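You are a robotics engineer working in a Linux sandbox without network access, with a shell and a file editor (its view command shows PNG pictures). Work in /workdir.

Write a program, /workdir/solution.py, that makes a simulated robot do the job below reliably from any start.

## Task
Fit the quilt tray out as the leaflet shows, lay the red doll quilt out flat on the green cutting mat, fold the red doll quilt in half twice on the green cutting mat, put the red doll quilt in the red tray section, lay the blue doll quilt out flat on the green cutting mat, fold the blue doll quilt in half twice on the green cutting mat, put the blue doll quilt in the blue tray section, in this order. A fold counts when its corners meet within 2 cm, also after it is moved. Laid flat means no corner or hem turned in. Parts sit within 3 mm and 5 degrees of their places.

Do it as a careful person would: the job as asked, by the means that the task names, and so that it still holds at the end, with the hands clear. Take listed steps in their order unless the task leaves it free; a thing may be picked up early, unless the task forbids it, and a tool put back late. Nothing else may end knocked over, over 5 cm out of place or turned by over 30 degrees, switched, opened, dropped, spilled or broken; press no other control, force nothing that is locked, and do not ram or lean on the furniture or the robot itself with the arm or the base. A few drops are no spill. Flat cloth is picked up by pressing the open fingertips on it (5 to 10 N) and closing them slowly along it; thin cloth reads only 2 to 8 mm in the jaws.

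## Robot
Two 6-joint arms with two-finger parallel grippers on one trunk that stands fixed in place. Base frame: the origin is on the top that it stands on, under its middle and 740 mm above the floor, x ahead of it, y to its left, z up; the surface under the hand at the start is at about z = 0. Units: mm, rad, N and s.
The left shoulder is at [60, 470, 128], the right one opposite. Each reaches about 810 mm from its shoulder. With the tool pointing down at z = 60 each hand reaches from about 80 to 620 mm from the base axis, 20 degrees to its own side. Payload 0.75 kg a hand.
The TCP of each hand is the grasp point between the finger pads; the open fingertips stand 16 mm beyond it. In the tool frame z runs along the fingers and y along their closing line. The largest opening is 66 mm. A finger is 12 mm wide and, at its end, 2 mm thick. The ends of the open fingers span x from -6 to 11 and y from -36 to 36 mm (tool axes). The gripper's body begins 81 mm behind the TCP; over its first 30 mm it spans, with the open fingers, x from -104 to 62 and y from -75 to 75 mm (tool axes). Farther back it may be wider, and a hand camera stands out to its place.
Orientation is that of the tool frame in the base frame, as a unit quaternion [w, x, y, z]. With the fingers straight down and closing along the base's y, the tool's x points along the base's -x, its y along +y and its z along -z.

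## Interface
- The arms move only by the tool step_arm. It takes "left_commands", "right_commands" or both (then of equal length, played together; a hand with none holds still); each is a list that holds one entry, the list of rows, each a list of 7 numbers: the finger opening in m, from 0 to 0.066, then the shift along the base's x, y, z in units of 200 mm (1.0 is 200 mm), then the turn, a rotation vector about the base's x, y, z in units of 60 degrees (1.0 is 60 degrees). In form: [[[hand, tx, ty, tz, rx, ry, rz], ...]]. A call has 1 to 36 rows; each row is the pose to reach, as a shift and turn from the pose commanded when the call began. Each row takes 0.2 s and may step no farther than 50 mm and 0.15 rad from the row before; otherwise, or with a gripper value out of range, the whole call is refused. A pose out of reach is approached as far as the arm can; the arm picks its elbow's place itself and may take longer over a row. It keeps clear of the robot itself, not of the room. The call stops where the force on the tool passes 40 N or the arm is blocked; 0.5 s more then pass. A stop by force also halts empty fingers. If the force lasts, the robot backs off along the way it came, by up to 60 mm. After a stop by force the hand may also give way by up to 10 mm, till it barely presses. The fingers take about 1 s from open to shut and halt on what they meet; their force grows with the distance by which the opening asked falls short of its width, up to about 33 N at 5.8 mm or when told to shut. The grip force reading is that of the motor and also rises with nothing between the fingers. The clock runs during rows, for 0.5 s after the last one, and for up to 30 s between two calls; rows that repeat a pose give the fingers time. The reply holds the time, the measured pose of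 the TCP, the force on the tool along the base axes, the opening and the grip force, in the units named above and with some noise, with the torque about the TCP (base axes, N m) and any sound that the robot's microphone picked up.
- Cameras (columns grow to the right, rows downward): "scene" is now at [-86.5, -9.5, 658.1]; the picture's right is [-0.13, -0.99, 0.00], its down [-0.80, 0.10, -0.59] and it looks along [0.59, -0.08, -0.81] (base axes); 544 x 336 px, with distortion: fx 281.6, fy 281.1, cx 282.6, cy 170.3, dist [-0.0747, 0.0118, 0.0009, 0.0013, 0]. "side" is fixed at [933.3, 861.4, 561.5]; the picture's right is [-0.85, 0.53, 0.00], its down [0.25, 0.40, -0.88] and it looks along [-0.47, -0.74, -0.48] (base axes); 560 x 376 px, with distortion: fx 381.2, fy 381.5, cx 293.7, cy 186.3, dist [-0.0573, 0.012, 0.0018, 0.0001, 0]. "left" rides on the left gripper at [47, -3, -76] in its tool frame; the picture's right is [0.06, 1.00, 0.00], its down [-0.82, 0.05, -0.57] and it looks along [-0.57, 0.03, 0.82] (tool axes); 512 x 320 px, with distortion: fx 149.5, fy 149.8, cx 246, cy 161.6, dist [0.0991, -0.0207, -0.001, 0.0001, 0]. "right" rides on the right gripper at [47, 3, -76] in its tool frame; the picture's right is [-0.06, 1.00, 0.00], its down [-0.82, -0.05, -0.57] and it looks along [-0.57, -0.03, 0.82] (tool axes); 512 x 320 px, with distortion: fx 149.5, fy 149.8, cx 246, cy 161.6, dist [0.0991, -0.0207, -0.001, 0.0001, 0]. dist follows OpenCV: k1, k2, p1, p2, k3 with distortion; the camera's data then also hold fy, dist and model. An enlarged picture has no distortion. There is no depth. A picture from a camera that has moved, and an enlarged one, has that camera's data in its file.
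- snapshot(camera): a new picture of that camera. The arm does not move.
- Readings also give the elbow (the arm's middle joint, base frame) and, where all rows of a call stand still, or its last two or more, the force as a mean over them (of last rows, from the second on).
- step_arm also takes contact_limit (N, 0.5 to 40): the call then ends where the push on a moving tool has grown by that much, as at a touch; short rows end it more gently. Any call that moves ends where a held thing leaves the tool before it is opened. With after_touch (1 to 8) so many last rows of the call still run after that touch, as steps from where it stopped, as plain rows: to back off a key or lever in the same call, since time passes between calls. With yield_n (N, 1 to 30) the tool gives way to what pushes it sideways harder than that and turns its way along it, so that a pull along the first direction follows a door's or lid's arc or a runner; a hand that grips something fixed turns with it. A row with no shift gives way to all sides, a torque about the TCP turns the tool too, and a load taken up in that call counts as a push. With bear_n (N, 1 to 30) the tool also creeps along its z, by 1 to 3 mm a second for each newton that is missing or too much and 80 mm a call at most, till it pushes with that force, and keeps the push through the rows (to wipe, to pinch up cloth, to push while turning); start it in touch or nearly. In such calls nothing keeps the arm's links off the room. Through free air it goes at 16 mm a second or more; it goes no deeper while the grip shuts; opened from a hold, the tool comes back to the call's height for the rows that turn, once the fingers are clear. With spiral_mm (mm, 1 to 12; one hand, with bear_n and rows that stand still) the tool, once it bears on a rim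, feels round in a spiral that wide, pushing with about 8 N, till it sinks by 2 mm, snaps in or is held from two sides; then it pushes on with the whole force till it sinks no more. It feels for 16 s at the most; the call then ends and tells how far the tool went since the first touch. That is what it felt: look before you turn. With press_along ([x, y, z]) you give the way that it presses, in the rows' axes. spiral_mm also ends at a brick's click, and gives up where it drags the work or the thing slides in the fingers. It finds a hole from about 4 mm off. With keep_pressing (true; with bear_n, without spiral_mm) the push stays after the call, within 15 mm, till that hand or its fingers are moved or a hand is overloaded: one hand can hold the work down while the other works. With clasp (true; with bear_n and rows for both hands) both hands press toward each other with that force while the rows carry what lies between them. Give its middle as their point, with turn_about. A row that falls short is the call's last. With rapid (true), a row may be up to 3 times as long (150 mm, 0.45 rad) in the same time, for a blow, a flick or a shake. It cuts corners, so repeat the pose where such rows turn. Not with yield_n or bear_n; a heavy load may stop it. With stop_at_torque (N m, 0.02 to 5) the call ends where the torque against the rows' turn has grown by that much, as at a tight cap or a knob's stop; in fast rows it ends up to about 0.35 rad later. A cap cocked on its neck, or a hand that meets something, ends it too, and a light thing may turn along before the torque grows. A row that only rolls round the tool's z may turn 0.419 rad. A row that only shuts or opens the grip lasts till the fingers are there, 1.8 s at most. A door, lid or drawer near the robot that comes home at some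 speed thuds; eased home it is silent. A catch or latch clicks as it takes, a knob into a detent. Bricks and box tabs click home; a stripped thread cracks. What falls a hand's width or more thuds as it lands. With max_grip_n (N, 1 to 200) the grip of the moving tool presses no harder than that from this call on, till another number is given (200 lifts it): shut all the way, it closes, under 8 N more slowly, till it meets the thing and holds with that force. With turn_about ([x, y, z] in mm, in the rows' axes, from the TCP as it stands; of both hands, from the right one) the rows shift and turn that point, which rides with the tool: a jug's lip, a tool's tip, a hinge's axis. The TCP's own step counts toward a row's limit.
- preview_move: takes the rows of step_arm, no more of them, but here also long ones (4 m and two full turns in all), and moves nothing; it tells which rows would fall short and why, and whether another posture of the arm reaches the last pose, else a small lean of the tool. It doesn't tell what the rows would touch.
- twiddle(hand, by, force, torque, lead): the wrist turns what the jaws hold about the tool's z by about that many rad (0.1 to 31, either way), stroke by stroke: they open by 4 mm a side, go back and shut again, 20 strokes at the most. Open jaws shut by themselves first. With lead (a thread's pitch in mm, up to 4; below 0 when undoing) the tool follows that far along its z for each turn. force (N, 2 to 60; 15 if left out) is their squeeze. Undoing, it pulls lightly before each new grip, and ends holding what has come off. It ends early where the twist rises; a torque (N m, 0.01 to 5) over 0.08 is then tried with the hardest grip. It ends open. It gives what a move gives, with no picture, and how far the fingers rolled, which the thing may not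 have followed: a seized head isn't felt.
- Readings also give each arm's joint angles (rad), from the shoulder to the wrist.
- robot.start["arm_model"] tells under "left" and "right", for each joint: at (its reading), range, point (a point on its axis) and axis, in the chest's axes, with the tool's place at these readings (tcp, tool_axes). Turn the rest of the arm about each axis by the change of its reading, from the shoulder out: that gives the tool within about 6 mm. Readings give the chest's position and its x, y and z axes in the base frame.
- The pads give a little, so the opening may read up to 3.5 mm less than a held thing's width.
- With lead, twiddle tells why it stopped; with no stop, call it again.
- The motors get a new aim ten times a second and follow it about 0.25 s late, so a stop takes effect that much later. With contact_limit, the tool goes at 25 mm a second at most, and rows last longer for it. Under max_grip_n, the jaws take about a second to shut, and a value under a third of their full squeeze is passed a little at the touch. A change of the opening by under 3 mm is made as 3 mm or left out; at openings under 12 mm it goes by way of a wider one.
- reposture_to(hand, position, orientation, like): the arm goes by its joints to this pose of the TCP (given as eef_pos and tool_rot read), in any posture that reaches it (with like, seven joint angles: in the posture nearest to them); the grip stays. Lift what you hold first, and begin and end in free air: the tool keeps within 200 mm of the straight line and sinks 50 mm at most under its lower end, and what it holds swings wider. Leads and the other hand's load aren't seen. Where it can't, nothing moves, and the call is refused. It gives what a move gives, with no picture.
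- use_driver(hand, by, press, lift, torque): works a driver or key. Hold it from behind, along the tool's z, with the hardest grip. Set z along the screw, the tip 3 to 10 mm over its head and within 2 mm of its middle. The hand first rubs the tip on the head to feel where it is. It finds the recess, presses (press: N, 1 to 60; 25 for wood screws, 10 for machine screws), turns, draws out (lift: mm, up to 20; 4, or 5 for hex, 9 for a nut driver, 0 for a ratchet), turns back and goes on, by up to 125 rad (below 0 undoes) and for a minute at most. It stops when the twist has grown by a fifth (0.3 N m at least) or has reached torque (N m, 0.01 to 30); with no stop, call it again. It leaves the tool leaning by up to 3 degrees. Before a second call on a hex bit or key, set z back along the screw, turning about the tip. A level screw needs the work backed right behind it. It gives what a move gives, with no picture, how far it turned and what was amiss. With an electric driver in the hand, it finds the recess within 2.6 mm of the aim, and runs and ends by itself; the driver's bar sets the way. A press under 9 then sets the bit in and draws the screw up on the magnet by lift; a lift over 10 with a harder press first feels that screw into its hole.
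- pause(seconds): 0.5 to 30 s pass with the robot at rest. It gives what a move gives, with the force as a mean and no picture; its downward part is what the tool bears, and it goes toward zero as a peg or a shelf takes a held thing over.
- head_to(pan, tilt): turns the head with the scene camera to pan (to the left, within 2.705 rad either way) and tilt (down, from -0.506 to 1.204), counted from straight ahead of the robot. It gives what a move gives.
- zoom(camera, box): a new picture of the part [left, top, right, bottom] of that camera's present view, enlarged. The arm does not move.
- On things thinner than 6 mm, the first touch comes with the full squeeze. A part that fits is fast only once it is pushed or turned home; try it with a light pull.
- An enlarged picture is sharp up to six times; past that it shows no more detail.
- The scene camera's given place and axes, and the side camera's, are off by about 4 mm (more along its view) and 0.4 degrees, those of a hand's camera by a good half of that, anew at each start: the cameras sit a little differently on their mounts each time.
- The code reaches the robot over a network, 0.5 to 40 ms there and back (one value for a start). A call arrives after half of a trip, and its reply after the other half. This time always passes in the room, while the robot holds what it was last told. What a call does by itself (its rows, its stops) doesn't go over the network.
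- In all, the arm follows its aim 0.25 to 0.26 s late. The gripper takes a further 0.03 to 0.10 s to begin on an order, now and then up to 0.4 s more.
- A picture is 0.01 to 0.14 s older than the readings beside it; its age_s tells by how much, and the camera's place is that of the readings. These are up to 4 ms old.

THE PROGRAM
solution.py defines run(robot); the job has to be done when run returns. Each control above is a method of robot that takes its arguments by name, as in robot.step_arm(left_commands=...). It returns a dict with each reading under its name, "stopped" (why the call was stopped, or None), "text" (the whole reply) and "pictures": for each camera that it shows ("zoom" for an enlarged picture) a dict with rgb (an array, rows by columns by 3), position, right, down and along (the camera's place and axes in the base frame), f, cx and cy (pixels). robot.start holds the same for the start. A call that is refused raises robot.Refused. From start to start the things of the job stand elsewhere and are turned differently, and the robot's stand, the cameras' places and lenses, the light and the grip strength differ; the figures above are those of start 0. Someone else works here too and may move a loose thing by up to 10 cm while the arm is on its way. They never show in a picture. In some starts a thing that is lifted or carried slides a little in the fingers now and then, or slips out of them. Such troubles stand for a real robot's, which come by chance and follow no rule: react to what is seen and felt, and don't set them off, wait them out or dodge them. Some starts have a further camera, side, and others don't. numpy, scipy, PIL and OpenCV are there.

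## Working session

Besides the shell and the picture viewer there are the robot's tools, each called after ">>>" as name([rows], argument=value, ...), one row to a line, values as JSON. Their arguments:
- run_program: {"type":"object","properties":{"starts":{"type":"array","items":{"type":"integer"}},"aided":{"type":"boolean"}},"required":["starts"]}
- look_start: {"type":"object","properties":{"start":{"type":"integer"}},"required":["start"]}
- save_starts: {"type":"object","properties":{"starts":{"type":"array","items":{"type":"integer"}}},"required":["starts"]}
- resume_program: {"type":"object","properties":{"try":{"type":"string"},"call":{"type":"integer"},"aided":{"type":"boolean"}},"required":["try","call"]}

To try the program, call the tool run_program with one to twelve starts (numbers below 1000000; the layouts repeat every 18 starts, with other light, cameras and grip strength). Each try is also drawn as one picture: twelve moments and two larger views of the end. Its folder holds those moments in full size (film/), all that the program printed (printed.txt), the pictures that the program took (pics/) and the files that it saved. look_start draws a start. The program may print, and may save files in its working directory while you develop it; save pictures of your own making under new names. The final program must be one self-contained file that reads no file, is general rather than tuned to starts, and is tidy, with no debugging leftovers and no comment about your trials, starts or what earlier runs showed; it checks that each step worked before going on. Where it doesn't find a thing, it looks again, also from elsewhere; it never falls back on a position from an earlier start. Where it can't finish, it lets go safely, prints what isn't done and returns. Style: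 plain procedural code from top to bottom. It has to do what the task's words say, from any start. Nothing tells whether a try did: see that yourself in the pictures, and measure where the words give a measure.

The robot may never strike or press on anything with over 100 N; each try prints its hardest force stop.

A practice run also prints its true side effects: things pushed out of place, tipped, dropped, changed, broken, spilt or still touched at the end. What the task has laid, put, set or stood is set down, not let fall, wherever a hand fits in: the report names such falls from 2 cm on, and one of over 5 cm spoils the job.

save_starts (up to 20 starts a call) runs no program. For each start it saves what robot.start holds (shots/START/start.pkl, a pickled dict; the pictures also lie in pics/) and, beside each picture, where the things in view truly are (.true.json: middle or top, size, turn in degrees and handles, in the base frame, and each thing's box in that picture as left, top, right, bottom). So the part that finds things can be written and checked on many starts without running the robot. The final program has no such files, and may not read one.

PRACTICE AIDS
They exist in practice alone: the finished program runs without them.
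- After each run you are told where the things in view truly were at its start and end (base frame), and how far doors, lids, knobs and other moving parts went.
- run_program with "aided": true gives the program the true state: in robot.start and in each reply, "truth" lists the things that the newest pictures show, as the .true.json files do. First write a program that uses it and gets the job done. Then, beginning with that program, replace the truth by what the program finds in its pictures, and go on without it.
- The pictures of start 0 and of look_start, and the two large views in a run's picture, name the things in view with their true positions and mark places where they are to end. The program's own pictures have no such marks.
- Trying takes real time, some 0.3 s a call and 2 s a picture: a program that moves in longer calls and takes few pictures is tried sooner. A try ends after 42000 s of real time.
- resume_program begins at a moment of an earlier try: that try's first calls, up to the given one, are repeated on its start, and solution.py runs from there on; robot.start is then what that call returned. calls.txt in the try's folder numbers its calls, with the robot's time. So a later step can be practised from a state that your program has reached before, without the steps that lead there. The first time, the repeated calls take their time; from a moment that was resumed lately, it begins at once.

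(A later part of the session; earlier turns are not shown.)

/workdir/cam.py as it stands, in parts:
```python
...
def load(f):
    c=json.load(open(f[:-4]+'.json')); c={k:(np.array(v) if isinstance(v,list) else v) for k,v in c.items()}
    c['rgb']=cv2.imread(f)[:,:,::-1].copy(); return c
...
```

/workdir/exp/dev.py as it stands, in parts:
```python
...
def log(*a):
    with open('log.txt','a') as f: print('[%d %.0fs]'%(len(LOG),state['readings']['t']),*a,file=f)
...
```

>>> run_program(starts=[33,34,35,36,37,38,39,40,41,42,43,44], aided=true)

```text
start 33: the program ran to its end; ended at 482 s after 276 calls; force stops 0; side effects: none; picture: runs/049_start33/film.png
truly, at the start (base frame, mm): oak quilt tray middle [379.0, -417.0, 25.0], turned -90.0 degrees; tray divider middle [299.0, -245.0, 36.0], turned 6.0 degrees; cedar block middle [429.0, -231.0, 24.0], turned 6.0 degrees; lavender block middle [488.0, -225.0, 24.0], turned 6.0 degrees; cedar block middle [548.0, -218.0, 24.0], turned 6.0 degrees; red doll quilt middle [298.0, 218.0, 20.0], its own corners [[296.0, 214.0, 3.0], [377.0, 276.0, 10.0], [418.0, 149.0, 22.0], [221.0, 128.0, 3.0]], 35% lying open; green cutting mat top [380.0, -50.0, 0.0], turned -90.0 degrees; red tray section top [275.0, -418.0, 6.0], turned -90.0 degrees; blue doll quilt middle [548.0, 211.0, 22.0], its own corners [[460.0, 215.0, 3.0], [576.0, 277.0, 3.0], [668.0, 195.0, 9.0], [546.0, 214.0, 74.0]], 28% lying open; blue tray section top [483.0, -417.0, 6.0], turned -90.0 degrees; fittings holder middle [384.0, -236.0, 10.0], turned -84.0 degrees
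truly, at the end (base frame, mm): oak quilt tray middle [384.0, -427.0, 25.0], turned -88.0 degrees; tray divider middle [372.0, -145.0, 18.0], turned 97.0 degrees; cedar block middle [431.0, -232.0, 24.0], turned 2.0 degrees; lavender block middle [488.0, -225.0, 24.0], turned 6.0 degrees; cedar block middle [548.0, -219.0, 24.0], turned 6.0 degrees; red doll quilt middle [298.0, 218.0, 20.0], its own corners [[296.0, 214.0, 3.0], [377.0, 276.0, 10.0], [418.0, 149.0, 22.0], [221.0, 128.0, 3.0]], 35% lying open; green cutting mat top [380.0, -50.0, 0.0], turned -90.0 degrees; red tray section top [280.0, -429.0, 6.0], turned -88.0 degrees; blue doll quilt middle [548.0, 211.0, 22.0], its own corners [[460.0, 215.0, 3.0], [576.0, 277.0, 3.0], [668.0, 195.0, 9.0], [546.0, 214.0, 74.0]], 28% lying open; blue tray section top [488.0, -424.0, 6.0], turned -88.0 degrees; fittings holder middle [384.0, -237.0, 10.0], turned -84.0 degrees; quilt tray leaflet middle [690.0, -100.0, 133.0], turned -90.0 degrees
ke(part, find_part(part) if frame is None else frame)
                      ~~~~~~~~~^^^^^^
  File "solution.py", line 1748, in g
    r=fn(*a,**kw)
  File "solution.py", line 877, in find_part
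    raise Unfinished(f"the {part['name']} was not found")
<run_path>.Unfinished: the divider was not found

wall 1500 sim 482

start 34: the program ran to its end; ended at 1193 s after 646 calls; force stops 0; side effects: none; picture: runs/049_start34/film.png
truly, at the start (base frame, mm): oak quilt tray middle [381.0, -418.0, 25.0], turned -92.0 degrees; tray divider middle [290.0, -234.0, 36.0], turned 1.0 degrees; cedar block middle [420.0, -233.0, 24.0], turned 1.0 degrees; lavender block middle [480.0, -232.0, 24.0], turned 1.0 degrees; cedar block middle [540.0, -231.0, 24.0], turned 1.0 degrees; red doll quilt middle [298.0, 218.0, 20.0], its own corners [[296.0, 214.0, 3.0], [377.0, 276.0, 10.0], [418.0, 149.0, 22.0], [221.0, 128.0, 3.0]], 35% lying open; green cutting mat top [380.0, -50.0, 0.0], turned -90.0 degrees; red tray section top [277.0, -415.0, 6.0], turned -92.0 degrees; blue doll quilt middle [548.0, 211.0, 22.0], its own corners [[460.0, 215.0, 3.0], [576.0, 277.0, 3.0], [668.0, 195.0, 9.0], [546.0, 214.0, 74.0]], 28% lying open; blue tray section top [485.0, -421.0, 6.0], turned -92.0 degrees; fittings holder middle [375.0, -233.0, 10.0], turned -89.0 degrees
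truly, at the end (base frame, mm): oak quilt tray middle [380.0, -421.0, 25.0], turned -92.0 degrees; tray divider middle [381.0, -422.0, 34.0], turned 88.0 degrees; cedar block middle [382.0, -362.0, 54.0], turned -2.0 degrees; lavender block middle [381.0, -422.0, 54.0], turned -2.0 degrees; cedar block middle [379.0, -482.0, 54.0], turned -2.0 degrees; red doll quilt middle [275.0, -427.0, 18.0], its own corners [[206.0, -486.0, 25.0], [214.0, -496.0, 9.0], [216.0, -501.0, 15.0], [210.0, -503.0, 18.0]], 27% lying open; green cutting mat top [380.0, -50.0, 0.0], turned -90.0 degrees; red tray section top [276.0, -418.0, 6.0], turned -92.0 degrees; blue doll quilt middle [470.0, -481.0, 30.0], its own corners [[399.0, -479.0, 75.0], [401.0, -463.0, 62.0], [398.0, -477.0, 51.0], [399.0, -521.0, 64.0]], 18% lying open; blue tray section top [484.0, -424.0, 6.0], turned -92.0 degrees; fittings holder middle [367.0, -227.0, 10.0], turned -89.0 degrees
wall 6180 sim 1194

start 35: the program ran to its end; ended at 743 s after 417 calls; force stops 0; side effects: none; picture: runs/049_start35/film.png
truly, at the start (base frame, mm): oak quilt tray middle [385.0, -410.0, 25.0], turned -90.0 degrees; tray divider middle [290.0, -229.0, 36.0], turned 0.0 degrees; cedar block middle [420.0, -229.0, 24.0], turned 0.0 degrees; lavender block middle [480.0, -229.0, 24.0], turned 0.0 degrees; cedar block middle [540.0, -229.0, 24.0], turned 0.0 degrees; red doll quilt middle [298.0, 218.0, 20.0], its own corners [[296.0, 214.0, 3.0], [377.0, 276.0, 10.0], [418.0, 149.0, 22.0], [221.0, 128.0, 3.0]], 35% lying open; green cutting mat top [380.0, -50.0, 0.0], turned -90.0 degrees; red tray section top [281.0, -410.0, 6.0], turned -90.0 degrees; blue doll quilt middle [548.0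, 211.0, 22.0], its own corners [[460.0, 215.0, 3.0], [576.0, 277.0, 3.0], [668.0, 195.0, 9.0], [546.0, 214.0, 74.0]], 28% lying open; blue tray section top [489.0, -410.0, 6.0], turned -90.0 degrees; fittings holder middle [375.0, -229.0, 10.0], turned -90.0 degrees
truly, at the end (base frame, mm): oak quilt tray middle [385.0, -410.0, 25.0], turned -90.0 degrees; tray divider middle [385.0, -411.0, 34.0], turned 90.0 degrees; cedar block middle [385.0, -351.0, 54.0], turned 0.0 degrees; lavender block middle [385.0, -411.0, 54.0], turned 0.0 degrees; cedar block middle [385.0, -471.0, 54.0], turned 0.0 degrees; red doll quilt middle [274.0, -420.0, 18.0], its own corners [[220.0, -480.0, 27.0], [224.0, -495.0, 9.0], [205.0, -499.0, 12.0], [206.0, -497.0, 20.0]], 27% lying open; green cutting mat top [380.0, -50.0, 0.0], turned -90.0 degrees; red tray section top [281.0, -410.0, 6.0], turned -90.0 degrees; blue doll quilt middle [477.0, -418.0, 20.0], its own corners [[420.0, -476.0, 9.0], [408.0, -485.0, 11.0], [408.0, -495.0, 15.0], [412.0, -483.0, 24.0]], 28% lying open; blue tray section top [489.0, -410.0, 6.0], turned -90.0 degrees; fittings holder middle [374.0, -231.0, 10.0], turned -90.0 degrees
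wall 3671 sim 743

start 36: the program ran to its end; ended at 880 s after 508 calls; force stops 0; side effects: none; picture: runs/049_start36/film.png
truly, at the start (base frame, mm): oak quilt tray middle [379.0, -368.0, 25.0], turned -87.0 degrees; tray divider middle [290.0, -195.0, 36.0], turned 0.0 degrees; cedar block middle [420.0, -195.0, 24.0], turned 0.0 degrees; lavender block middle [480.0, -195.0, 24.0], turned 0.0 degrees; cedar block middle [540.0, -195.0, 24.0], turned 0.0 degrees; red doll quilt middle [298.0, 268.0, 20.0], its own corners [[296.0, 264.0, 3.0], [377.0, 326.0, 10.0], [418.0, 199.0, 22.0], [221.0, 178.0, 3.0]], 35% lying open; green cutting mat top [380.0, 0.0, 0.0], turned -90.0 degrees; red tray section top [275.0, -373.0, 6.0], turned -87.0 degrees; blue doll quilt middle [548.0, 261.0, 22.0], its own corners [[460.0, 265.0, 3.0], [576.0, 327.0, 3.0], [668.0, 245.0, 9.0], [546.0, 264.0, 74.0]], 28% lying open; blue tray section top [483.0, -362.0, 6.0], turned -87.0 degrees; fittings holder middle [375.0, -195.0, 10.0], turned -90.0 degrees
truly, at the end (base frame, mm): oak quilt tray middle [379.0, -368.0, 25.0], turned -87.0 degrees; tray divider middle [379.0, -369.0, 34.0], turned 93.0 degrees; cedar block middle [376.0, -310.0, 54.0], turned 3.0 degrees; lavender block middle [379.0, -370.0, 54.0], turned 3.0 degrees; cedar block middle [383.0, -429.0, 54.0], turned 2.0 degrees; red doll quilt middle [271.0, -359.0, 24.0], its own corners [[250.0, -324.0, 9.0], [201.0, -426.0, 20.0], [197.0, -453.0, 11.0], [210.0, -439.0, 9.0]], 30% lying open; green cutting mat top [380.0, 0.0, 0.0], turned -90.0 degrees; red tray section top [275.0, -373.0, 6.0], turned -87.0 degrees; blue doll quilt middle [468.0, -368.0, 18.0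], its own corners [[417.0, -428.0, 9.0], [400.0, -431.0, 9.0], [395.0, -446.0, 9.0], [396.0, -435.0, 22.0]], 28% lying open; blue tray section top [483.0, -363.0, 6.0], turned -87.0 degrees; fittings holder middle [375.0, -197.0, 10.0], turned -90.0 degrees
wall 4227 sim 880

start 37: the program ran to its end; ended at 890 s after 502 calls; force stops 0; side effects: none; picture: runs/049_start37/film.png
truly, at the start (base frame, mm): oak quilt tray middle [375.0, -366.0, 25.0], turned -91.0 degrees; tray divider middle [290.0, -195.0, 36.0], turned 0.0 degrees; cedar block middle [420.0, -195.0, 24.0], turned 0.0 degrees; lavender block middle [480.0, -195.0, 24.0], turned 0.0 degrees; cedar block middle [540.0, -195.0, 24.0], turned 0.0 degrees; red doll quilt middle [298.0, 268.0, 20.0], its own corners [[296.0, 264.0, 3.0], [377.0, 326.0, 10.0], [418.0, 199.0, 22.0], [221.0, 178.0, 3.0]], 35% lying open; green cutting mat top [380.0, 0.0, 0.0], turned -90.0 degrees; red tray section top [271.0, -365.0, 6.0], turned -91.0 degrees; blue doll quilt middle [548.0, 261.0, 22.0], its own corners [[460.0, 265.0, 3.0], [576.0, 327.0, 3.0], [668.0, 245.0, 9.0], [546.0, 264.0, 74.0]], 28% lying open; blue tray section top [479.0, -368.0, 6.0], turned -91.0 degrees; fittings holder middle [375.0, -195.0, 10.0], turned -90.0 degrees; quilt tray leaflet middle [682.0, -31.0, 133.0], turned -90.0 degrees
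truly, at the end (base frame, mm): oak quilt tray middle [375.0, -367.0, 25.0], turned -91.0 degrees; tray divider middle [375.0, -368.0, 34.0], turned 89.0 degrees; cedar block middle [377.0, -308.0, 54.0], turned -1.0 degrees; lavender block middle [375.0, -368.0, 54.0], turned -1.0 degrees; cedar block middle [375.0, -427.0, 54.0], turned -1.0 degrees; red doll quilt middle [266.0, -375.0, 20.0], its own corners [[199.0, -453.0, 18.0], [200.0, -438.0, 15.0], [204.0, -437.0, 9.0], [202.0, -438.0, 32.0]], 26% lying open; green cutting mat top [380.0, 0.0, 0.0], turned -90.0 degrees; red tray section top [271.0, -365.0, 6.0], turned -91.0 degrees; blue doll quilt middle [468.0, -370.0, 18.0], its own corners [[407.0, -439.0, 16.0], [404.0, -453.0, 21.0], [403.0, -435.0, 33.0], [406.0, -433.0, 9.0]], 27% lying open; blue tray section top [479.0, -368.0, 6.0], turned -91.0 degrees; fittings holder middle [375.0, -197.0, 10.0], turned -90.0 degrees
wall 4646 sim 890

start 38: the program ran to its end; ended at 748 s after 431 calls; force stops 0; side effects: none; picture: runs/049_start38/film.png
truly, at the start (base frame, mm): oak quilt tray middle [382.0, -418.0, 25.0], turned -91.0 degrees; tray divider middle [291.0, -233.0, 36.0], turned 0.0 degrees; cedar block middle [421.0, -234.0, 24.0], turned 0.0 degrees; lavender block middle [481.0, -234.0, 24.0], turned 0.0 degrees; cedar block middle [541.0, -234.0, 24.0], turned 0.0 degrees; red doll quilt middle [298.0, 218.0, 20.0], its own corners [[296.0, 214.0, 3.0], [377.0, 276.0, 10.0], [418.0, 149.0, 22.0], [221.0, 128.0, 3.0]], 35% lying open; green cutting mat top [380.0, -50.0, 0.0], turned -90.0 degrees; red tray section top [278.0, -416.0, 6.0], turned -91.0 degrees; blue doll quilt middle [548.0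, 211.0, 22.0], its own corners [[460.0, 215.0, 3.0], [576.0, 277.0, 3.0], [668.0, 195.0, 9.0], [546.0, 214.0, 74.0]], 28% lying open; blue tray section top [486.0, -420.0, 6.0], turned -91.0 degrees; fittings holder middle [376.0, -233.0, 10.0], turned -90.0 degrees
truly, at the end (base frame, mm): oak quilt tray middle [382.0, -418.0, 25.0], turned -91.0 degrees; tray divider middle [382.0, -419.0, 34.0], turned 89.0 degrees; cedar block middle [384.0, -360.0, 54.0], turned -1.0 degrees; lavender block middle [383.0, -420.0, 54.0], turned -2.0 degrees; cedar block middle [381.0, -480.0, 54.0], turned -2.0 degrees; red doll quilt middle [271.0, -467.0, 28.0], its own corners [[214.0, -486.0, 64.0], [211.0, -509.0, 50.0], [198.0, -516.0, 64.0], [197.0, -495.0, 66.0]], 21% lying open; green cutting mat top [380.0, -50.0, 0.0], turned -90.0 degrees; red tray section top [278.0, -416.0, 6.0], turned -91.0 degrees; blue doll quilt middle [476.0, -426.0, 18.0], its own corners [[416.0, -487.0, 9.0], [398.0, -479.0, 13.0], [414.0, -511.0, 9.0], [397.0, -478.0, 24.0]], 28% lying open; blue tray section top [486.0, -420.0, 6.0], turned -91.0 degrees; fittings holder middle [376.0, -235.0, 10.0], turned -90.0 degrees
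wall 3647 sim 748

start 39: the program ran to its end; ended at 895 s after 532 calls; force stops 0; side effects: none; picture: runs/049_start39/film.png
truly, at the start (base frame, mm): oak quilt tray middle [373.0, -419.0, 25.0], turned -90.0 degrees; tray divider middle [298.0, -246.0, 36.0], turned 3.0 degrees; cedar block middle [428.0, -239.0, 24.0], turned 3.0 degrees; lavender block middle [487.0, -235.0, 24.0], turned 3.0 degrees; cedar block middle [547.0, -232.0, 24.0], turned 3.0 degrees; red doll quilt middle [298.0, 218.0, 20.0], its own corners [[296.0, 214.0, 3.0], [377.0, 276.0, 10.0], [418.0, 149.0, 22.0], [221.0, 128.0, 3.0]], 35% lying open; green cutting mat top [380.0, -50.0, 0.0], turned -90.0 degrees; red tray section top [269.0, -418.0, 6.0], turned -90.0 degrees; blue doll quilt middle [548.0, 211.0, 22.0], its own corners [[460.0, 215.0, 3.0], [576.0, 277.0, 3.0], [668.0, 195.0, 9.0], [546.0, 214.0, 74.0]], 28% lying open; blue tray section top [477.0, -419.0, 6.0], turned -90.0 degrees; fittings holder middle [383.0, -241.0, 10.0], turned -87.0 degrees
truly, at the end (base frame, mm): oak quilt tray middle [375.0, -420.0, 25.0], turned -90.0 degrees; tray divider middle [375.0, -420.0, 34.0], turned 90.0 degrees; cedar block middle [375.0, -361.0, 54.0], turned 0.0 degrees; lavender block middle [376.0, -420.0, 54.0], turned -1.0 degrees; cedar block middle [376.0, -480.0, 54.0], turned 0.0 degrees; red doll quilt middle [265.0, -428.0, 19.0], its own corners [[211.0, -508.0, 20.0], [203.0, -504.0, 15.0], [208.0, -503.0, 9.0], [199.0, -489.0, 33.0]], 27% lying open; green cutting mat top [380.0, -50.0, 0.0], turned -90.0 degrees; red tray section top [271.0, -420.0, 6.0], turned -90.0 degrees; blue doll quilt middle [467.0, -426.0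, 20.0], its own corners [[425.0, -495.0, 9.0], [405.0, -501.0, 9.0], [400.0, -503.0, 13.0], [392.0, -480.0, 21.0]], 27% lying open; blue tray section top [479.0, -419.0, 6.0], turned -90.0 degrees; fittings holder middle [383.0, -243.0, 10.0], turned -86.0 degrees
wall 4272 sim 895

start 40: the program ran to its end; ended at 949 s after 542 calls; force stops 0; side effects: none; picture: runs/049_start40/film.png
truly, at the start (base frame, mm): oak quilt tray middle [379.0, -410.0, 25.0], turned -90.0 degrees; tray divider middle [305.0, -236.0, 36.0], turned 0.0 degrees; cedar block middle [435.0, -236.0, 24.0], turned 0.0 degrees; lavender block middle [495.0, -236.0, 24.0], turned 0.0 degrees; cedar block middle [555.0, -236.0, 24.0], turned 0.0 degrees; red doll quilt middle [298.0, 218.0, 20.0], its own corners [[296.0, 214.0, 3.0], [377.0, 276.0, 10.0], [418.0, 149.0, 22.0], [221.0, 128.0, 3.0]], 35% lying open; green cutting mat top [380.0, -50.0, 0.0], turned -90.0 degrees; red tray section top [275.0, -409.0, 6.0], turned -90.0 degrees; blue doll quilt middle [548.0, 211.0, 22.0], its own corners [[460.0, 215.0, 3.0], [576.0, 277.0, 3.0], [668.0, 195.0, 9.0], [546.0, 214.0, 74.0]], 28% lying open; blue tray section top [483.0, -410.0, 6.0], turned -90.0 degrees; fittings holder middle [390.0, -236.0, 10.0], turned -90.0 degrees
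truly, at the end (base frame, mm): oak quilt tray middle [376.0, -409.0, 25.0], turned -91.0 degrees; tray divider middle [376.0, -408.0, 34.0], turned 89.0 degrees; cedar block middle [377.0, -348.0, 54.0], turned 0.0 degrees; lavender block middle [377.0, -408.0, 54.0], turned -1.0 degrees; cedar block middle [376.0, -469.0, 54.0], turned -1.0 degrees; red doll quilt middle [269.0, -418.0, 18.0], its own corners [[201.0, -490.0, 13.0], [208.0, -481.0, 9.0], [199.0, -472.0, 26.0], [196.0, -489.0, 18.0]], 28% lying open; green cutting mat top [380.0, -50.0, 0.0], turned -90.0 degrees; red tray section top [272.0, -408.0, 6.0], turned -91.0 degrees; blue doll quilt middle [469.0, -421.0, 19.0], its own corners [[399.0, -480.0, 14.0], [400.0, -475.0, 9.0], [400.0, -480.0, 26.0], [396.0, -496.0, 12.0]], 27% lying open; blue tray section top [480.0, -410.0, 6.0], turned -91.0 degrees; fittings holder middle [390.0, -238.0, 10.0], turned -90.0 degrees
wall 4589 sim 949

start 41: the program ran to its end; ended at 944 s after 540 calls; force stops 0; side effects: none; picture: runs/049_start41/film.png
truly, at the start (base frame, mm): oak quilt tray middle [375.0, -349.0, 25.0], turned -91.0 degrees; tray divider middle [290.0, -195.0, 36.0], turned 0.0 degrees; cedar block middle [420.0, -195.0, 24.0], turned 0.0 degrees; lavender block middle [480.0, -195.0, 24.0], turned 0.0 degrees; cedar block middle [540.0, -195.0, 24.0], turned 0.0 degrees; red doll quilt middle [298.0, 268.0, 20.0], its own corners [[296.0, 264.0, 3.0], [377.0, 326.0, 10.0], [418.0, 199.0, 22.0], [221.0, 178.0, 3.0]], 35% lying open; green cutting mat top [380.0, 0.0, 0.0], turned -90.0 degrees; red tray section top [271.0, -347.0, 6.0], turned -91.0 degrees; blue doll quilt middle [548.0,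 261.0, 22.0], its own corners [[460.0, 265.0, 3.0], [576.0, 327.0, 3.0], [668.0, 245.0, 9.0], [546.0, 264.0, 74.0]], 28% lying open; blue tray section top [479.0, -351.0, 6.0], turned -91.0 degrees; fittings holder middle [375.0, -195.0, 10.0], turned -90.0 degrees; quilt tray leaflet middle [690.0, -50.0, 133.0], turned -90.0 degrees
truly, at the end (base frame, mm): oak quilt tray middle [375.0, -350.0, 25.0], turned -91.0 degrees; tray divider middle [375.0, -350.0, 34.0], turned 89.0 degrees; cedar block middle [377.0, -291.0, 54.0], turned -1.0 degrees; lavender block middle [375.0, -351.0, 54.0], turned -1.0 degrees; cedar block middle [374.0, -410.0, 54.0], turned -1.0 degrees; red doll quilt middle [265.0, -354.0, 20.0], its own corners [[193.0, -419.0, 25.0], [214.0, -419.0, 9.0], [203.0, -415.0, 13.0], [202.0, -439.0, 15.0]], 28% lying open; green cutting mat top [380.0, 0.0, 0.0], turned -90.0 degrees; red tray section top [271.0, -348.0, 6.0], turned -91.0 degrees; blue doll quilt middle [467.0, -350.0, 20.0], its own corners [[423.0, -408.0, 9.0], [400.0, -407.0, 9.0], [401.0, -438.0, 9.0], [389.0, -402.0, 15.0]], 28% lying open; blue tray section top [479.0, -351.0, 6.0], turned -91.0 degrees; fittings holder middle [375.0, -196.0, 10.0], turned -90.0 degrees
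wall 4277 sim 944

start 42: the program ran to its end; ended at 1060 s after 579 calls; force stops 0; side effects: none; picture: runs/049_start42/film.png
truly, at the start (base frame, mm): oak quilt tray middle [380.0, -412.0, 25.0], turned -90.0 degrees; tray divider middle [291.0, -224.0, 36.0], turned -1.0 degrees; cedar block middle [421.0, -225.0, 24.0], turned -1.0 degrees; lavender block middle [481.0, -226.0, 24.0], turned -1.0 degrees; cedar block middle [541.0, -227.0, 24.0], turned -1.0 degrees; red doll quilt middle [298.0, 218.0, 20.0], its own corners [[296.0, 214.0, 3.0], [377.0, 276.0, 10.0], [418.0, 149.0, 22.0], [221.0, 128.0, 3.0]], 35% lying open; green cutting mat top [380.0, -50.0, 0.0], turned -90.0 degrees; red tray section top [276.0, -412.0, 6.0], turned -90.0 degrees; blue doll quilt middle [548.0, 211.0, 22.0], its own corners [[460.0, 215.0, 3.0], [576.0, 277.0, 3.0], [668.0, 195.0, 9.0], [546.0, 214.0, 74.0]], 28% lying open; blue tray section top [484.0, -412.0, 6.0], turned -90.0 degrees; fittings holder middle [376.0, -225.0, 10.0], turned -91.0 degrees
truly, at the end (base frame, mm): oak quilt tray middle [380.0, -412.0, 25.0], turned -90.0 degrees; tray divider middle [380.0, -412.0, 34.0], turned 90.0 degrees; cedar block middle [380.0, -352.0, 54.0], turned 0.0 degrees; lavender block middle [380.0, -412.0, 54.0], turned -1.0 degrees; cedar block middle [380.0, -472.0, 54.0], turned -1.0 degrees; red doll quilt middle [268.0, -426.0, 19.0], its own corners [[200.0, -483.0, 27.0], [210.0, -497.0, 9.0], [204.0, -499.0, 14.0], [206.0, -502.0, 21.0]], 26% lying open; green cutting mat top [380.0, -50.0, 0.0], turned -90.0 degrees; red tray section top [276.0, -412.0, 6.0], turned -90.0 degrees; blue doll quilt middle [470.0,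 -420.0, 20.0], its own corners [[410.0, -490.0, 15.0], [415.0, -505.0, 19.0], [400.0, -483.0, 28.0], [408.0, -489.0, 9.0]], 27% lying open; blue tray section top [484.0, -412.0, 6.0], turned -90.0 degrees; fittings holder middle [376.0, -227.0, 10.0], turned -90.0 degrees
wall 5454 sim 1060

start 43: the program ran to its end; ended at 443 s after 284 calls; force stops 5, the hardest at 51 N; side effects: none; picture: runs/049_start43/film.png
truly, at the start (base frame, mm): oak quilt tray middle [385.0, -360.0, 25.0], turned -90.0 degrees; tray divider middle [295.0, -192.0, 36.0], turned -1.0 degrees; cedar block middle [425.0, -194.0, 24.0], turned -1.0 degrees; lavender block middle [485.0, -195.0, 24.0], turned -1.0 degrees; cedar block middle [545.0, -196.0, 24.0], turned -1.0 degrees; red doll quilt middle [298.0, 268.0, 20.0], its own corners [[296.0, 264.0, 3.0], [377.0, 326.0, 10.0], [418.0, 199.0, 22.0], [221.0, 178.0, 3.0]], 35% lying open; green cutting mat top [380.0, 0.0, 0.0], turned -90.0 degrees; red tray section top [281.0, -360.0, 6.0], turned -90.0 degrees; blue doll quilt middle [548.0, 261.0, 22.0], its own corners [[460.0, 265.0, 3.0], [576.0, 327.0, 3.0], [668.0, 245.0, 9.0], [546.0, 264.0, 74.0]], 28% lying open; blue tray section top [489.0, -360.0, 6.0], turned -90.0 degrees; fittings holder middle [380.0, -194.0, 10.0], turned -91.0 degrees; quilt tray leaflet middle [690.0, -50.0, 133.0], turned -90.0 degrees
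truly, at the end (base frame, mm): oak quilt tray middle [380.0, -360.0, 25.0], turned -90.0 degrees; tray divider middle [379.0, -359.0, 34.0], turned 90.0 degrees; cedar block middle [380.0, -300.0, 54.0], turned 0.0 degrees; lavender block middle [379.0, -359.0, 54.0], turned 0.0 degrees; cedar block middle [379.0, -419.0, 54.0], turned 0.0 degrees; red doll quilt middle [298.0, 268.0, 20.0], its own corners [[296.0, 264.0, 3.0], [377.0, 326.0, 10.0], [418.0, 199.0, 22.0], [221.0, 178.0, 3.0]], 35% lying open; green cutting mat top [380.0, 0.0, 0.0], turned -90.0 degrees; red tray section top [276.0, -360.0, 6.0], turned -90.0 degrees; blue doll quilt middle [548.0, 261.0, 22.0], its own corners [[460.0, 265.0, 3.0], [576.0, 327.0, 3.0], [668.0, 245.0, 9.0], [546.0, 264.0, 74.0]], 28% lying open; blue tray section top [484.0, -361.0, 6.0], turned -90.0 degrees; fittings holder middle [380.0, -195.0, 10.0], turned -91.0 degrees
070, in fit_out_tray
    fit_part(part, notch)
    ~~~~~~~~^^^^^^^^^^^^^
  File "solution.py", line 1748, in g
    r=fn(*a,**kw)
  File "solution.py", line 1063, in fit_part
    raise Unfinished(f"the {part['name']} could not be fitted")
<run_path>.Unfinished: the lavender block could not be fitted

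wall 1402 sim 443

start 44: the program ran to its end; ended at 1080 s after 608 calls; force stops 0; side effects: none; picture: runs/049_start44/film.png
truly, at the start (base frame, mm): oak quilt tray middle [379.0, -353.0, 25.0], turned -92.0 degrees; tray divider middle [302.0, -194.0, 36.0], turned 0.0 degrees; cedar block middle [432.0, -195.0, 24.0], turned 0.0 degrees; lavender block middle [492.0, -195.0, 24.0], turned 0.0 degrees; cedar block middle [552.0, -195.0, 24.0], turned 0.0 degrees; red doll quilt middle [298.0, 268.0, 20.0], its own corners [[296.0, 264.0, 3.0], [377.0, 326.0, 10.0], [418.0, 199.0, 22.0], [221.0, 178.0, 3.0]], 35% lying open; green cutting mat top [380.0, 0.0, 0.0], turned -90.0 degrees; red tray section top [275.0, -350.0, 6.0], turned -92.0 degrees; blue doll quilt middle [548.0, 261.0, 22.0], its own corners [[460.0, 265.0, 3.0], [576.0, 327.0, 3.0], [668.0, 245.0, 9.0], [546.0, 264.0, 74.0]], 28% lying open; blue tray section top [483.0, -356.0, 6.0], turned -92.0 degrees; fittings holder middle [387.0, -195.0, 10.0], turned -90.0 degrees
truly, at the end (base frame, mm): oak quilt tray middle [378.0, -354.0, 25.0], turned -92.0 degrees; tray divider middle [379.0, -355.0, 34.0], turned 88.0 degrees; cedar block middle [381.0, -295.0, 54.0], turned -2.0 degrees; lavender block middle [379.0, -354.0, 54.0], turned -3.0 degrees; cedar block middle [377.0, -414.0, 54.0], turned -2.0 degrees; red doll quilt middle [249.0, -524.0, 16.0], its own corners [[180.0, -545.0, 29.0], [176.0, -565.0, 9.0], [175.0, -600.0, 6.0], [204.0, -622.0, 3.0]], 29% lying open; green cutting mat top [380.0, 0.0, 0.0], turned -90.0 degrees; red tray section top [274.0, -351.0, 6.0], turned -92.0 degrees; blue doll quilt middle [467.0, -363.0, 20.0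], its own corners [[395.0, -423.0, 14.0], [402.0, -425.0, 9.0], [396.0, -417.0, 25.0], [395.0, -437.0, 17.0]], 27% lying open; blue tray section top [482.0, -357.0, 6.0], turned -92.0 degrees; fittings holder middle [387.0, -198.0, 10.0], turned -89.0 degrees
wall 5779 sim 1080
```

```bash
cd /workdir
cat > summ.py <<'E'
# summ.py runs... : one line per quilt attempt, from the truth beside the pictures
import sys,pickle,re,numpy as np
def unit(v): return v/np.linalg.norm(v)
def perp(v): return np.array([-v[1],v[0]])
def ax(c): a=unit(c[1]+c[2]-c[0]-c[3]); return a,perp(a)
def I(v): return ','.join('%d'%round(x) for x in v)
def attempts(run):
    D=pickle.load(open(run+'/log.pkl','rb')); A=[]; cur=None; lays=''; used=D['state'].get('used',[])
    for k,c in enumerate(D['cams']):
        tag=c['tag'] or ''; C=c.get('C'); ph=tag.split()[-1] if tag else ''
        if 'outline' in c and 'layers' not in c and ph in('lay_by_hem','lay_by_corner'): lays+=ph[7].upper()
        if C is None: continue
        if c.get('accepted') and 'corners' in c and c['corners'] is not None and min(np.linalg.norm(c['corners'][i]-c['corners'][i-1]) for i in range(4))>240:
            F=c['corners']; o=[int(np.argmin(np.linalg.norm(C[:,:2]-F[j],axis=1))) for j in (0,1,2,3)]
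            cur=dict(run=run,colour=tag.split()[0],lays=lays,order=o,flat=C[o],seenflat=F,k=k,st={},par=[u[2] for u in used if u[0]>k][:3]); A.append(cur); lays=''; continue
        if cur is None or (tag.split()[0] in('red','blue') and tag.split()[0]!=cur['colour']): continue
        name=c.get('stage') or (('in' if ph=='put_away' else None) if 'tray' in c else ph if 'outline' in c else None)
        if name and name not in cur['st'] and not name.startswith('lay'): cur['st'][name]=dict(c,C=C[cur['order']],k=k)
    return D,A
def pack(C,out):
    d=C[1:,:2]-C[0,:2]; al=d@out; ac=d@perp(out); sp=max(np.linalg.norm(a[:2]-b[:2]) for a in C for b in C)
    return 'al[%s] ac[%s] S%d'%(I(al),I(ac),round(sp))
def line(a):
    S=a['st']; f=a['flat']; aw,lw=ax(f[:,:2]); p=a['par'][0] if a['par'] else {}
    s='%s %-8s k%d w%d b%d p%d'%(a['colour'][0],a['lays'],a['k'],np.linalg.norm(f[0]-f[3]),p.get('bite',0),p.get('press',0))
    if 'f1shut' in S: s+=' g%.1f/%.1f'%(S['f1shut']['gap']['right'],S['f1shut']['gap']['left'])
    ok=lambda c:'' if c.get('accepted') else '!REJ'
    if 'fold_like_page' in S:
        C=S['fold_like_page']['C']; r=(C[1]-C[0])[:2]; l=(C[2]-C[3])[:2]; s+=' F1 R(%s) L(%s)%s'%(I([-r@aw,-r@lw]),I([-l@aw,l@lw]),ok(S['fold_like_page']))
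    if 'turn_strip' in S:
        C=S['turn_strip']['C']; out=unit((C[0]-C[3])[:2]); s+=ok(S['turn_strip'])
        if 'f2shut' in S: s+=' g%.1f'%S['f2shut']['gap']['left']
        if 'fold_by_end' in S: s+=' | F2 '+pack(S['fold_by_end']['C'],out)+ok(S['fold_by_end'])
    if 'turn_to_right_hand' in S:
        c=S['turn_to_right_hand']; out=-ax(c['corners'])[0] if c.get('accepted') else np.array([0,-1.]); s+=' | T '+pack(c['C'],out)+ok(c)
    if 'pashut' in S: s+=' g%.1f'%S['pashut']['gap']['right']
    if 'in' in S: s+=' | IN '+pack(S['in']['C'],-S['in']['tray'][:2,1])+' z%d-%d'%(S['in']['C'][:,2].min(),S['in']['C'][:,2].max())
    return s
if __name__=='__main__':
    for run in sys.argv[1:]:
        try: D,A=attempts(run)
        except FileNotFoundError: print(run,'no log'); continue
        txt=open(run+'/log.txt').read()
        print(run.split('/')[-1],'takes%d'%len(re.findall(r'take \.\.\.',txt)),'t=%d'%max(l['r'].get('t',0) for l in D['log']),'EXC '+txt.strip().splitlines()[-1][:100] if 'Traceback' in txt else '')
        for a in A: print('  ',line(a))
E
python3 summ.py runs/049*
```

```text
049_start33 takes6 t=481 EXC <run_path>.Unfinished: the divider was not found
049_start34 takes5 t=1193 
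   r CHH      k100 w296 b21 p7 g8.2/7.6 F1 R(-270,1) L(-270,-7)!REJ
   r H        k106 w294 b21 p7 g6.2/3.4 F1 R(32,-11) L(22,5) g4.9 | F2 al[-11,-6,-189] ac[-31,-35,-52] S196!REJ
   r HH       k121 w295 b21 p7 g7.0/7.0 F1 R(-274,1) L(-267,-6)!REJ
   r H        k127 w297 b21 p7 g6.2/7.7 F1 R(-4,-6) L(5,-7) g8.5 | F2 al[0,6,-8] ac[2,-5,-2] S14 | T al[0,4,-10] ac[2,-6,-4] S14 g11.2 | IN al[5,7,-10] ac[2,-4,-8] S18 z9-25
   b CCCHCHHHHH k176 w297 b28 p7 g2.9/3.2 F1 R(22,-10) L(13,-6) g7.7 | F2 al[-8,4,-14] ac[-23,-22,-11] S24 | T al[-7,4,-16] ac[-23,-22,-13] S24 g12.0 | IN al[-42,-58,-44] ac[-1,1,-2] S58 z51-75
049_start35 takes4 t=742 
   r CHH      k94 w297 b21 p4 g3.5/5.6 F1 R(21,-2) L(21,-2) g4.2 | F2 al[0,0,-15] ac[-21,-20,-3] S23 | T al[-1,0,-16] ac[-21,-19,-3] S24 g10.0 | IN al[4,2,-16] ac[-19,-18,-4] S25 z9-27
   b CCHHH    k130 w275 b28 p4 g4.8/3.6 F1 R(8,3) L(10,-10) g7.2 | F2 al[7,17,9] ac[-8,-9,-3] S19 | T al[6,15,6] ac[-8,-9,-2] S17 g11.1 | IN al[9,19,7] ac[-12,-12,-8] S22 z9-24
049_start36 takes4 t=880 
   r CHHCH    k112 w295 b21 p7 g2.6/7.4
   r          k116 w297 b21 p7 g4.7/7.0
   r          k120 w297 b21 p7 g3.6/3.2 F1 R(18,-8) L(0,-2) g8.5 | F2 al[-5,7,-11] ac[-17,-31,-15] S32 | T al[-3,10,-10] ac[-18,-31,-19] S32 g14.2 | IN al[113,126,99] ac[-45,-59,-53] S139 z9-20
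   b CCHHH    k162 w275 b28 p7 g3.8/5.3 F1 R(14,-7) L(4,-6) g9.6 | F2 al[-2,13,5] ac[-15,-21,-19] S25 | T al[-1,14,5] ac[-15,-20,-19] S25 g14.5 | IN al[2,17,6] ac[-17,-23,-21] S28 z9-22
049_start37 takes4 t=890 
   r CHHHHH   k102 w296 b28 p7 g2.9/3.6 F1 R(3,-5) L(14,-7) g6.8 | F2 al[-6,9,-6] ac[-4,-4,5] S18 | T al[-6,10,-4] ac[-4,-5,5] S17 g10.1 | IN al[1,15,1] ac[-4,-5,-1] S16 z9-32
   b CHHH     k144 w296 b21 p4 g7.9/5.0
   b          k148 w299 b21 p4 g2.9/3.6
   b          k152 w298 b21 p4 g2.5/1.4
   b          k156 w299 b21 p4 g2.5/2.5 F1 R(2,2) L(6,-5) g9.4 | F2 al[2,20,6] ac[-2,-2,2] S21 | T al[2,19,3] ac[-2,-2,1] S19 g10.8 | IN al[6,20,2] ac[1,-2,-3] S20 z9-33
049_start38 takes4 t=747 
   r CHH      k102 w298 b21 p4 g3.9/3.1 F1 R(23,-5) L(15,-1) g7.4 | F2 al[-2,-3,-16] ac[-23,-26,-9] S26 | T al[-1,-1,-17] ac[-23,-25,-10] S25 g10.9 | IN al[7,-14,-23] ac[-13,-14,2] S34 z50-66
   b CCHHH    k138 w270 b28 p4 g3.5/3.1 F1 R(16,-21) L(-8,-3) g4.3 | F2 al[-21,13,-14] ac[-17,-4,-16] S36 | T al[-21,12,-14] ac[-18,-3,-16] S36 g10.1 | IN al[-8,24,-9] ac[-18,-1,-19] S37 z9-24
049_start39 takes5 t=895 
   r CHHH     k108 w296 b28 p7 g4.8/7.2
   r          k112 w298 b28 p7 g3.0/2.8 F1 R(6,-7) L(-4,-1) g7.0 | F2 al[-5,6,-10] ac[-6,0,-5] S17 | T al[-7,3,-13] ac[-6,-1,-6] S17 g10.6 | IN al[1,5,-14] ac[-5,3,-9] S22 z9-33
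   b CCHH     k155 w275 b21 p4 g5.2/3.8 F1 R(-293,-5) L(-290,-6)!REJ
   b H        k161 w274 b21 p4 g4.4/5.0
   b          k165 w277 b21 p4 g4.8/6.4
   b          k169 w277 b21 p4 g2.8/3.2 F1 R(14,1) L(4,-4) g7.6 | F2 al[0,1,-17] ac[-14,-22,-22] S28 | T al[0,0,-18] ac[-14,-21,-22] S28 g10.8 | IN al[6,8,-15] ac[-20,-25,-33] S36 z9-21
049_start40 takes4 t=949 
   r CHHHH    k124 w271 b28 p4 g4.0/3.1 F1 R(11,1) L(8,-8) g4.3 | F2 al[3,6,-11] ac[-11,-13,-8] S18 | T al[2,5,-14] ac[-11,-14,-9] S19 g10.3 | IN al[9,8,-9] ac[-7,-12,-9] S18 z9-26
   b CCHHHH   k166 w268 b21 p7 g4.7/2.3
   b          k170 w274 b21 p7 g2.3/3.8 F1 R(4,-5) L(9,1) g7.6 | F2 al[-4,14,-16] ac[-4,-8,2] S31 | T al[-4,13,-10] ac[-4,-8,-3] S24 g10.4 | IN al[5,21,5] ac[-1,-4,0] S21 z9-26
049_start41 takes5 t=943 
   r CHH      k135 w296 b28 p4 g3.1/4.3 F1 R(7,-13) L(2,-4) g9.0 | F2 al[-12,19,6] ac[-7,-3,-9] S31 | T al[-12,18,5] ac[-6,-4,-9] S30 g9.8 | IN al[-4,20,0] ac[-11,-12,-21] S24 z9-25
   b CHHHH    k170 w271 b21 p7 g3.5/3.9
   b          k174 w277 b21 p7 g2.7/3.1 F1 R(19,-11) L(-1,3) g4.3 | F2 al[-11,15,-15] ac[-19,-27,-30] S33 | T al[-10,19,-14] ac[-20,-24,-30] S33 g10.5 | IN al[-1,30,-5] ac[-23,-21,-34] S38 z9-15
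049_start42 takes4 t=1060 
   r CHH      k106 w295 b21 p4 g6.8/2.5 F1 R(1,-8) L(0,0) g5.8 | F2 al[-6,1,-15] ac[-11,-11,-13] S19 | T al[-6,1,-16] ac[-10,-9,-12] S19 g10.7 | IN al[2,5,-14] ac[-6,-4,-10] S20 z9-27
   b CCHHHH   k144 w298 b28 p4 g1.9/5.8
   b          k148 w299 b28 p4 g2.5/4.0 F1 R(2,-13) L(-5,8) g5.2 | F2 al[-14,4,-165] ac[-3,8,-46] S177!REJ
   b HHCHH    k171 w297 b28 p4 g2.4/2.5 F1 R(-1,-3) L(1,-7) g7.3 | F2 al[-3,14,-7] ac[1,4,-5] S22 | T al[-4,12,-8] ac[1,3,-5] S22 g10.0 | IN al[1,16,-6] ac[2,7,-8] S27 z9-28
049_start43 takes12 t=442 EXC <run_path>.Unfinished: the lavender block could not be fitted
049_start44 takes5 t=1080 
   r CHH      k107 w299 b28 p7 g2.6/3.4 F1 R(21,-14) L(12,10) g3.2 | F2 al[-15,5,-179] ac[-22,-20,-57] S188!REJ
   r HHH      k124 w273 b28 p7 g5.6/3.8 F1 R(9,-6) L(14,0) g6.6 | F2 al[-4,10,-7] ac[-11,-7,0] S18 | T al[-5,8,-9] ac[-10,-8,1] S19 g15.0 | IN al[1,-1,-42] ac[-27,-22,-36] S55 z181-224
   b CCCHHHHH k168 w274 b21 p4 g4.0/4.5
   b          k172 w278 b21 p4 g2.6/3.5 F1 R(3,-7) L(9,1) g6.7 | F2 al[-7,13,-8] ac[-4,-2,3] S22 | T al[-7,12,-9] ac[-4,-4,1] S22 g10.6 | IN al[-2,12,-8] ac[-7,-7,-6] S20 z9-25
```

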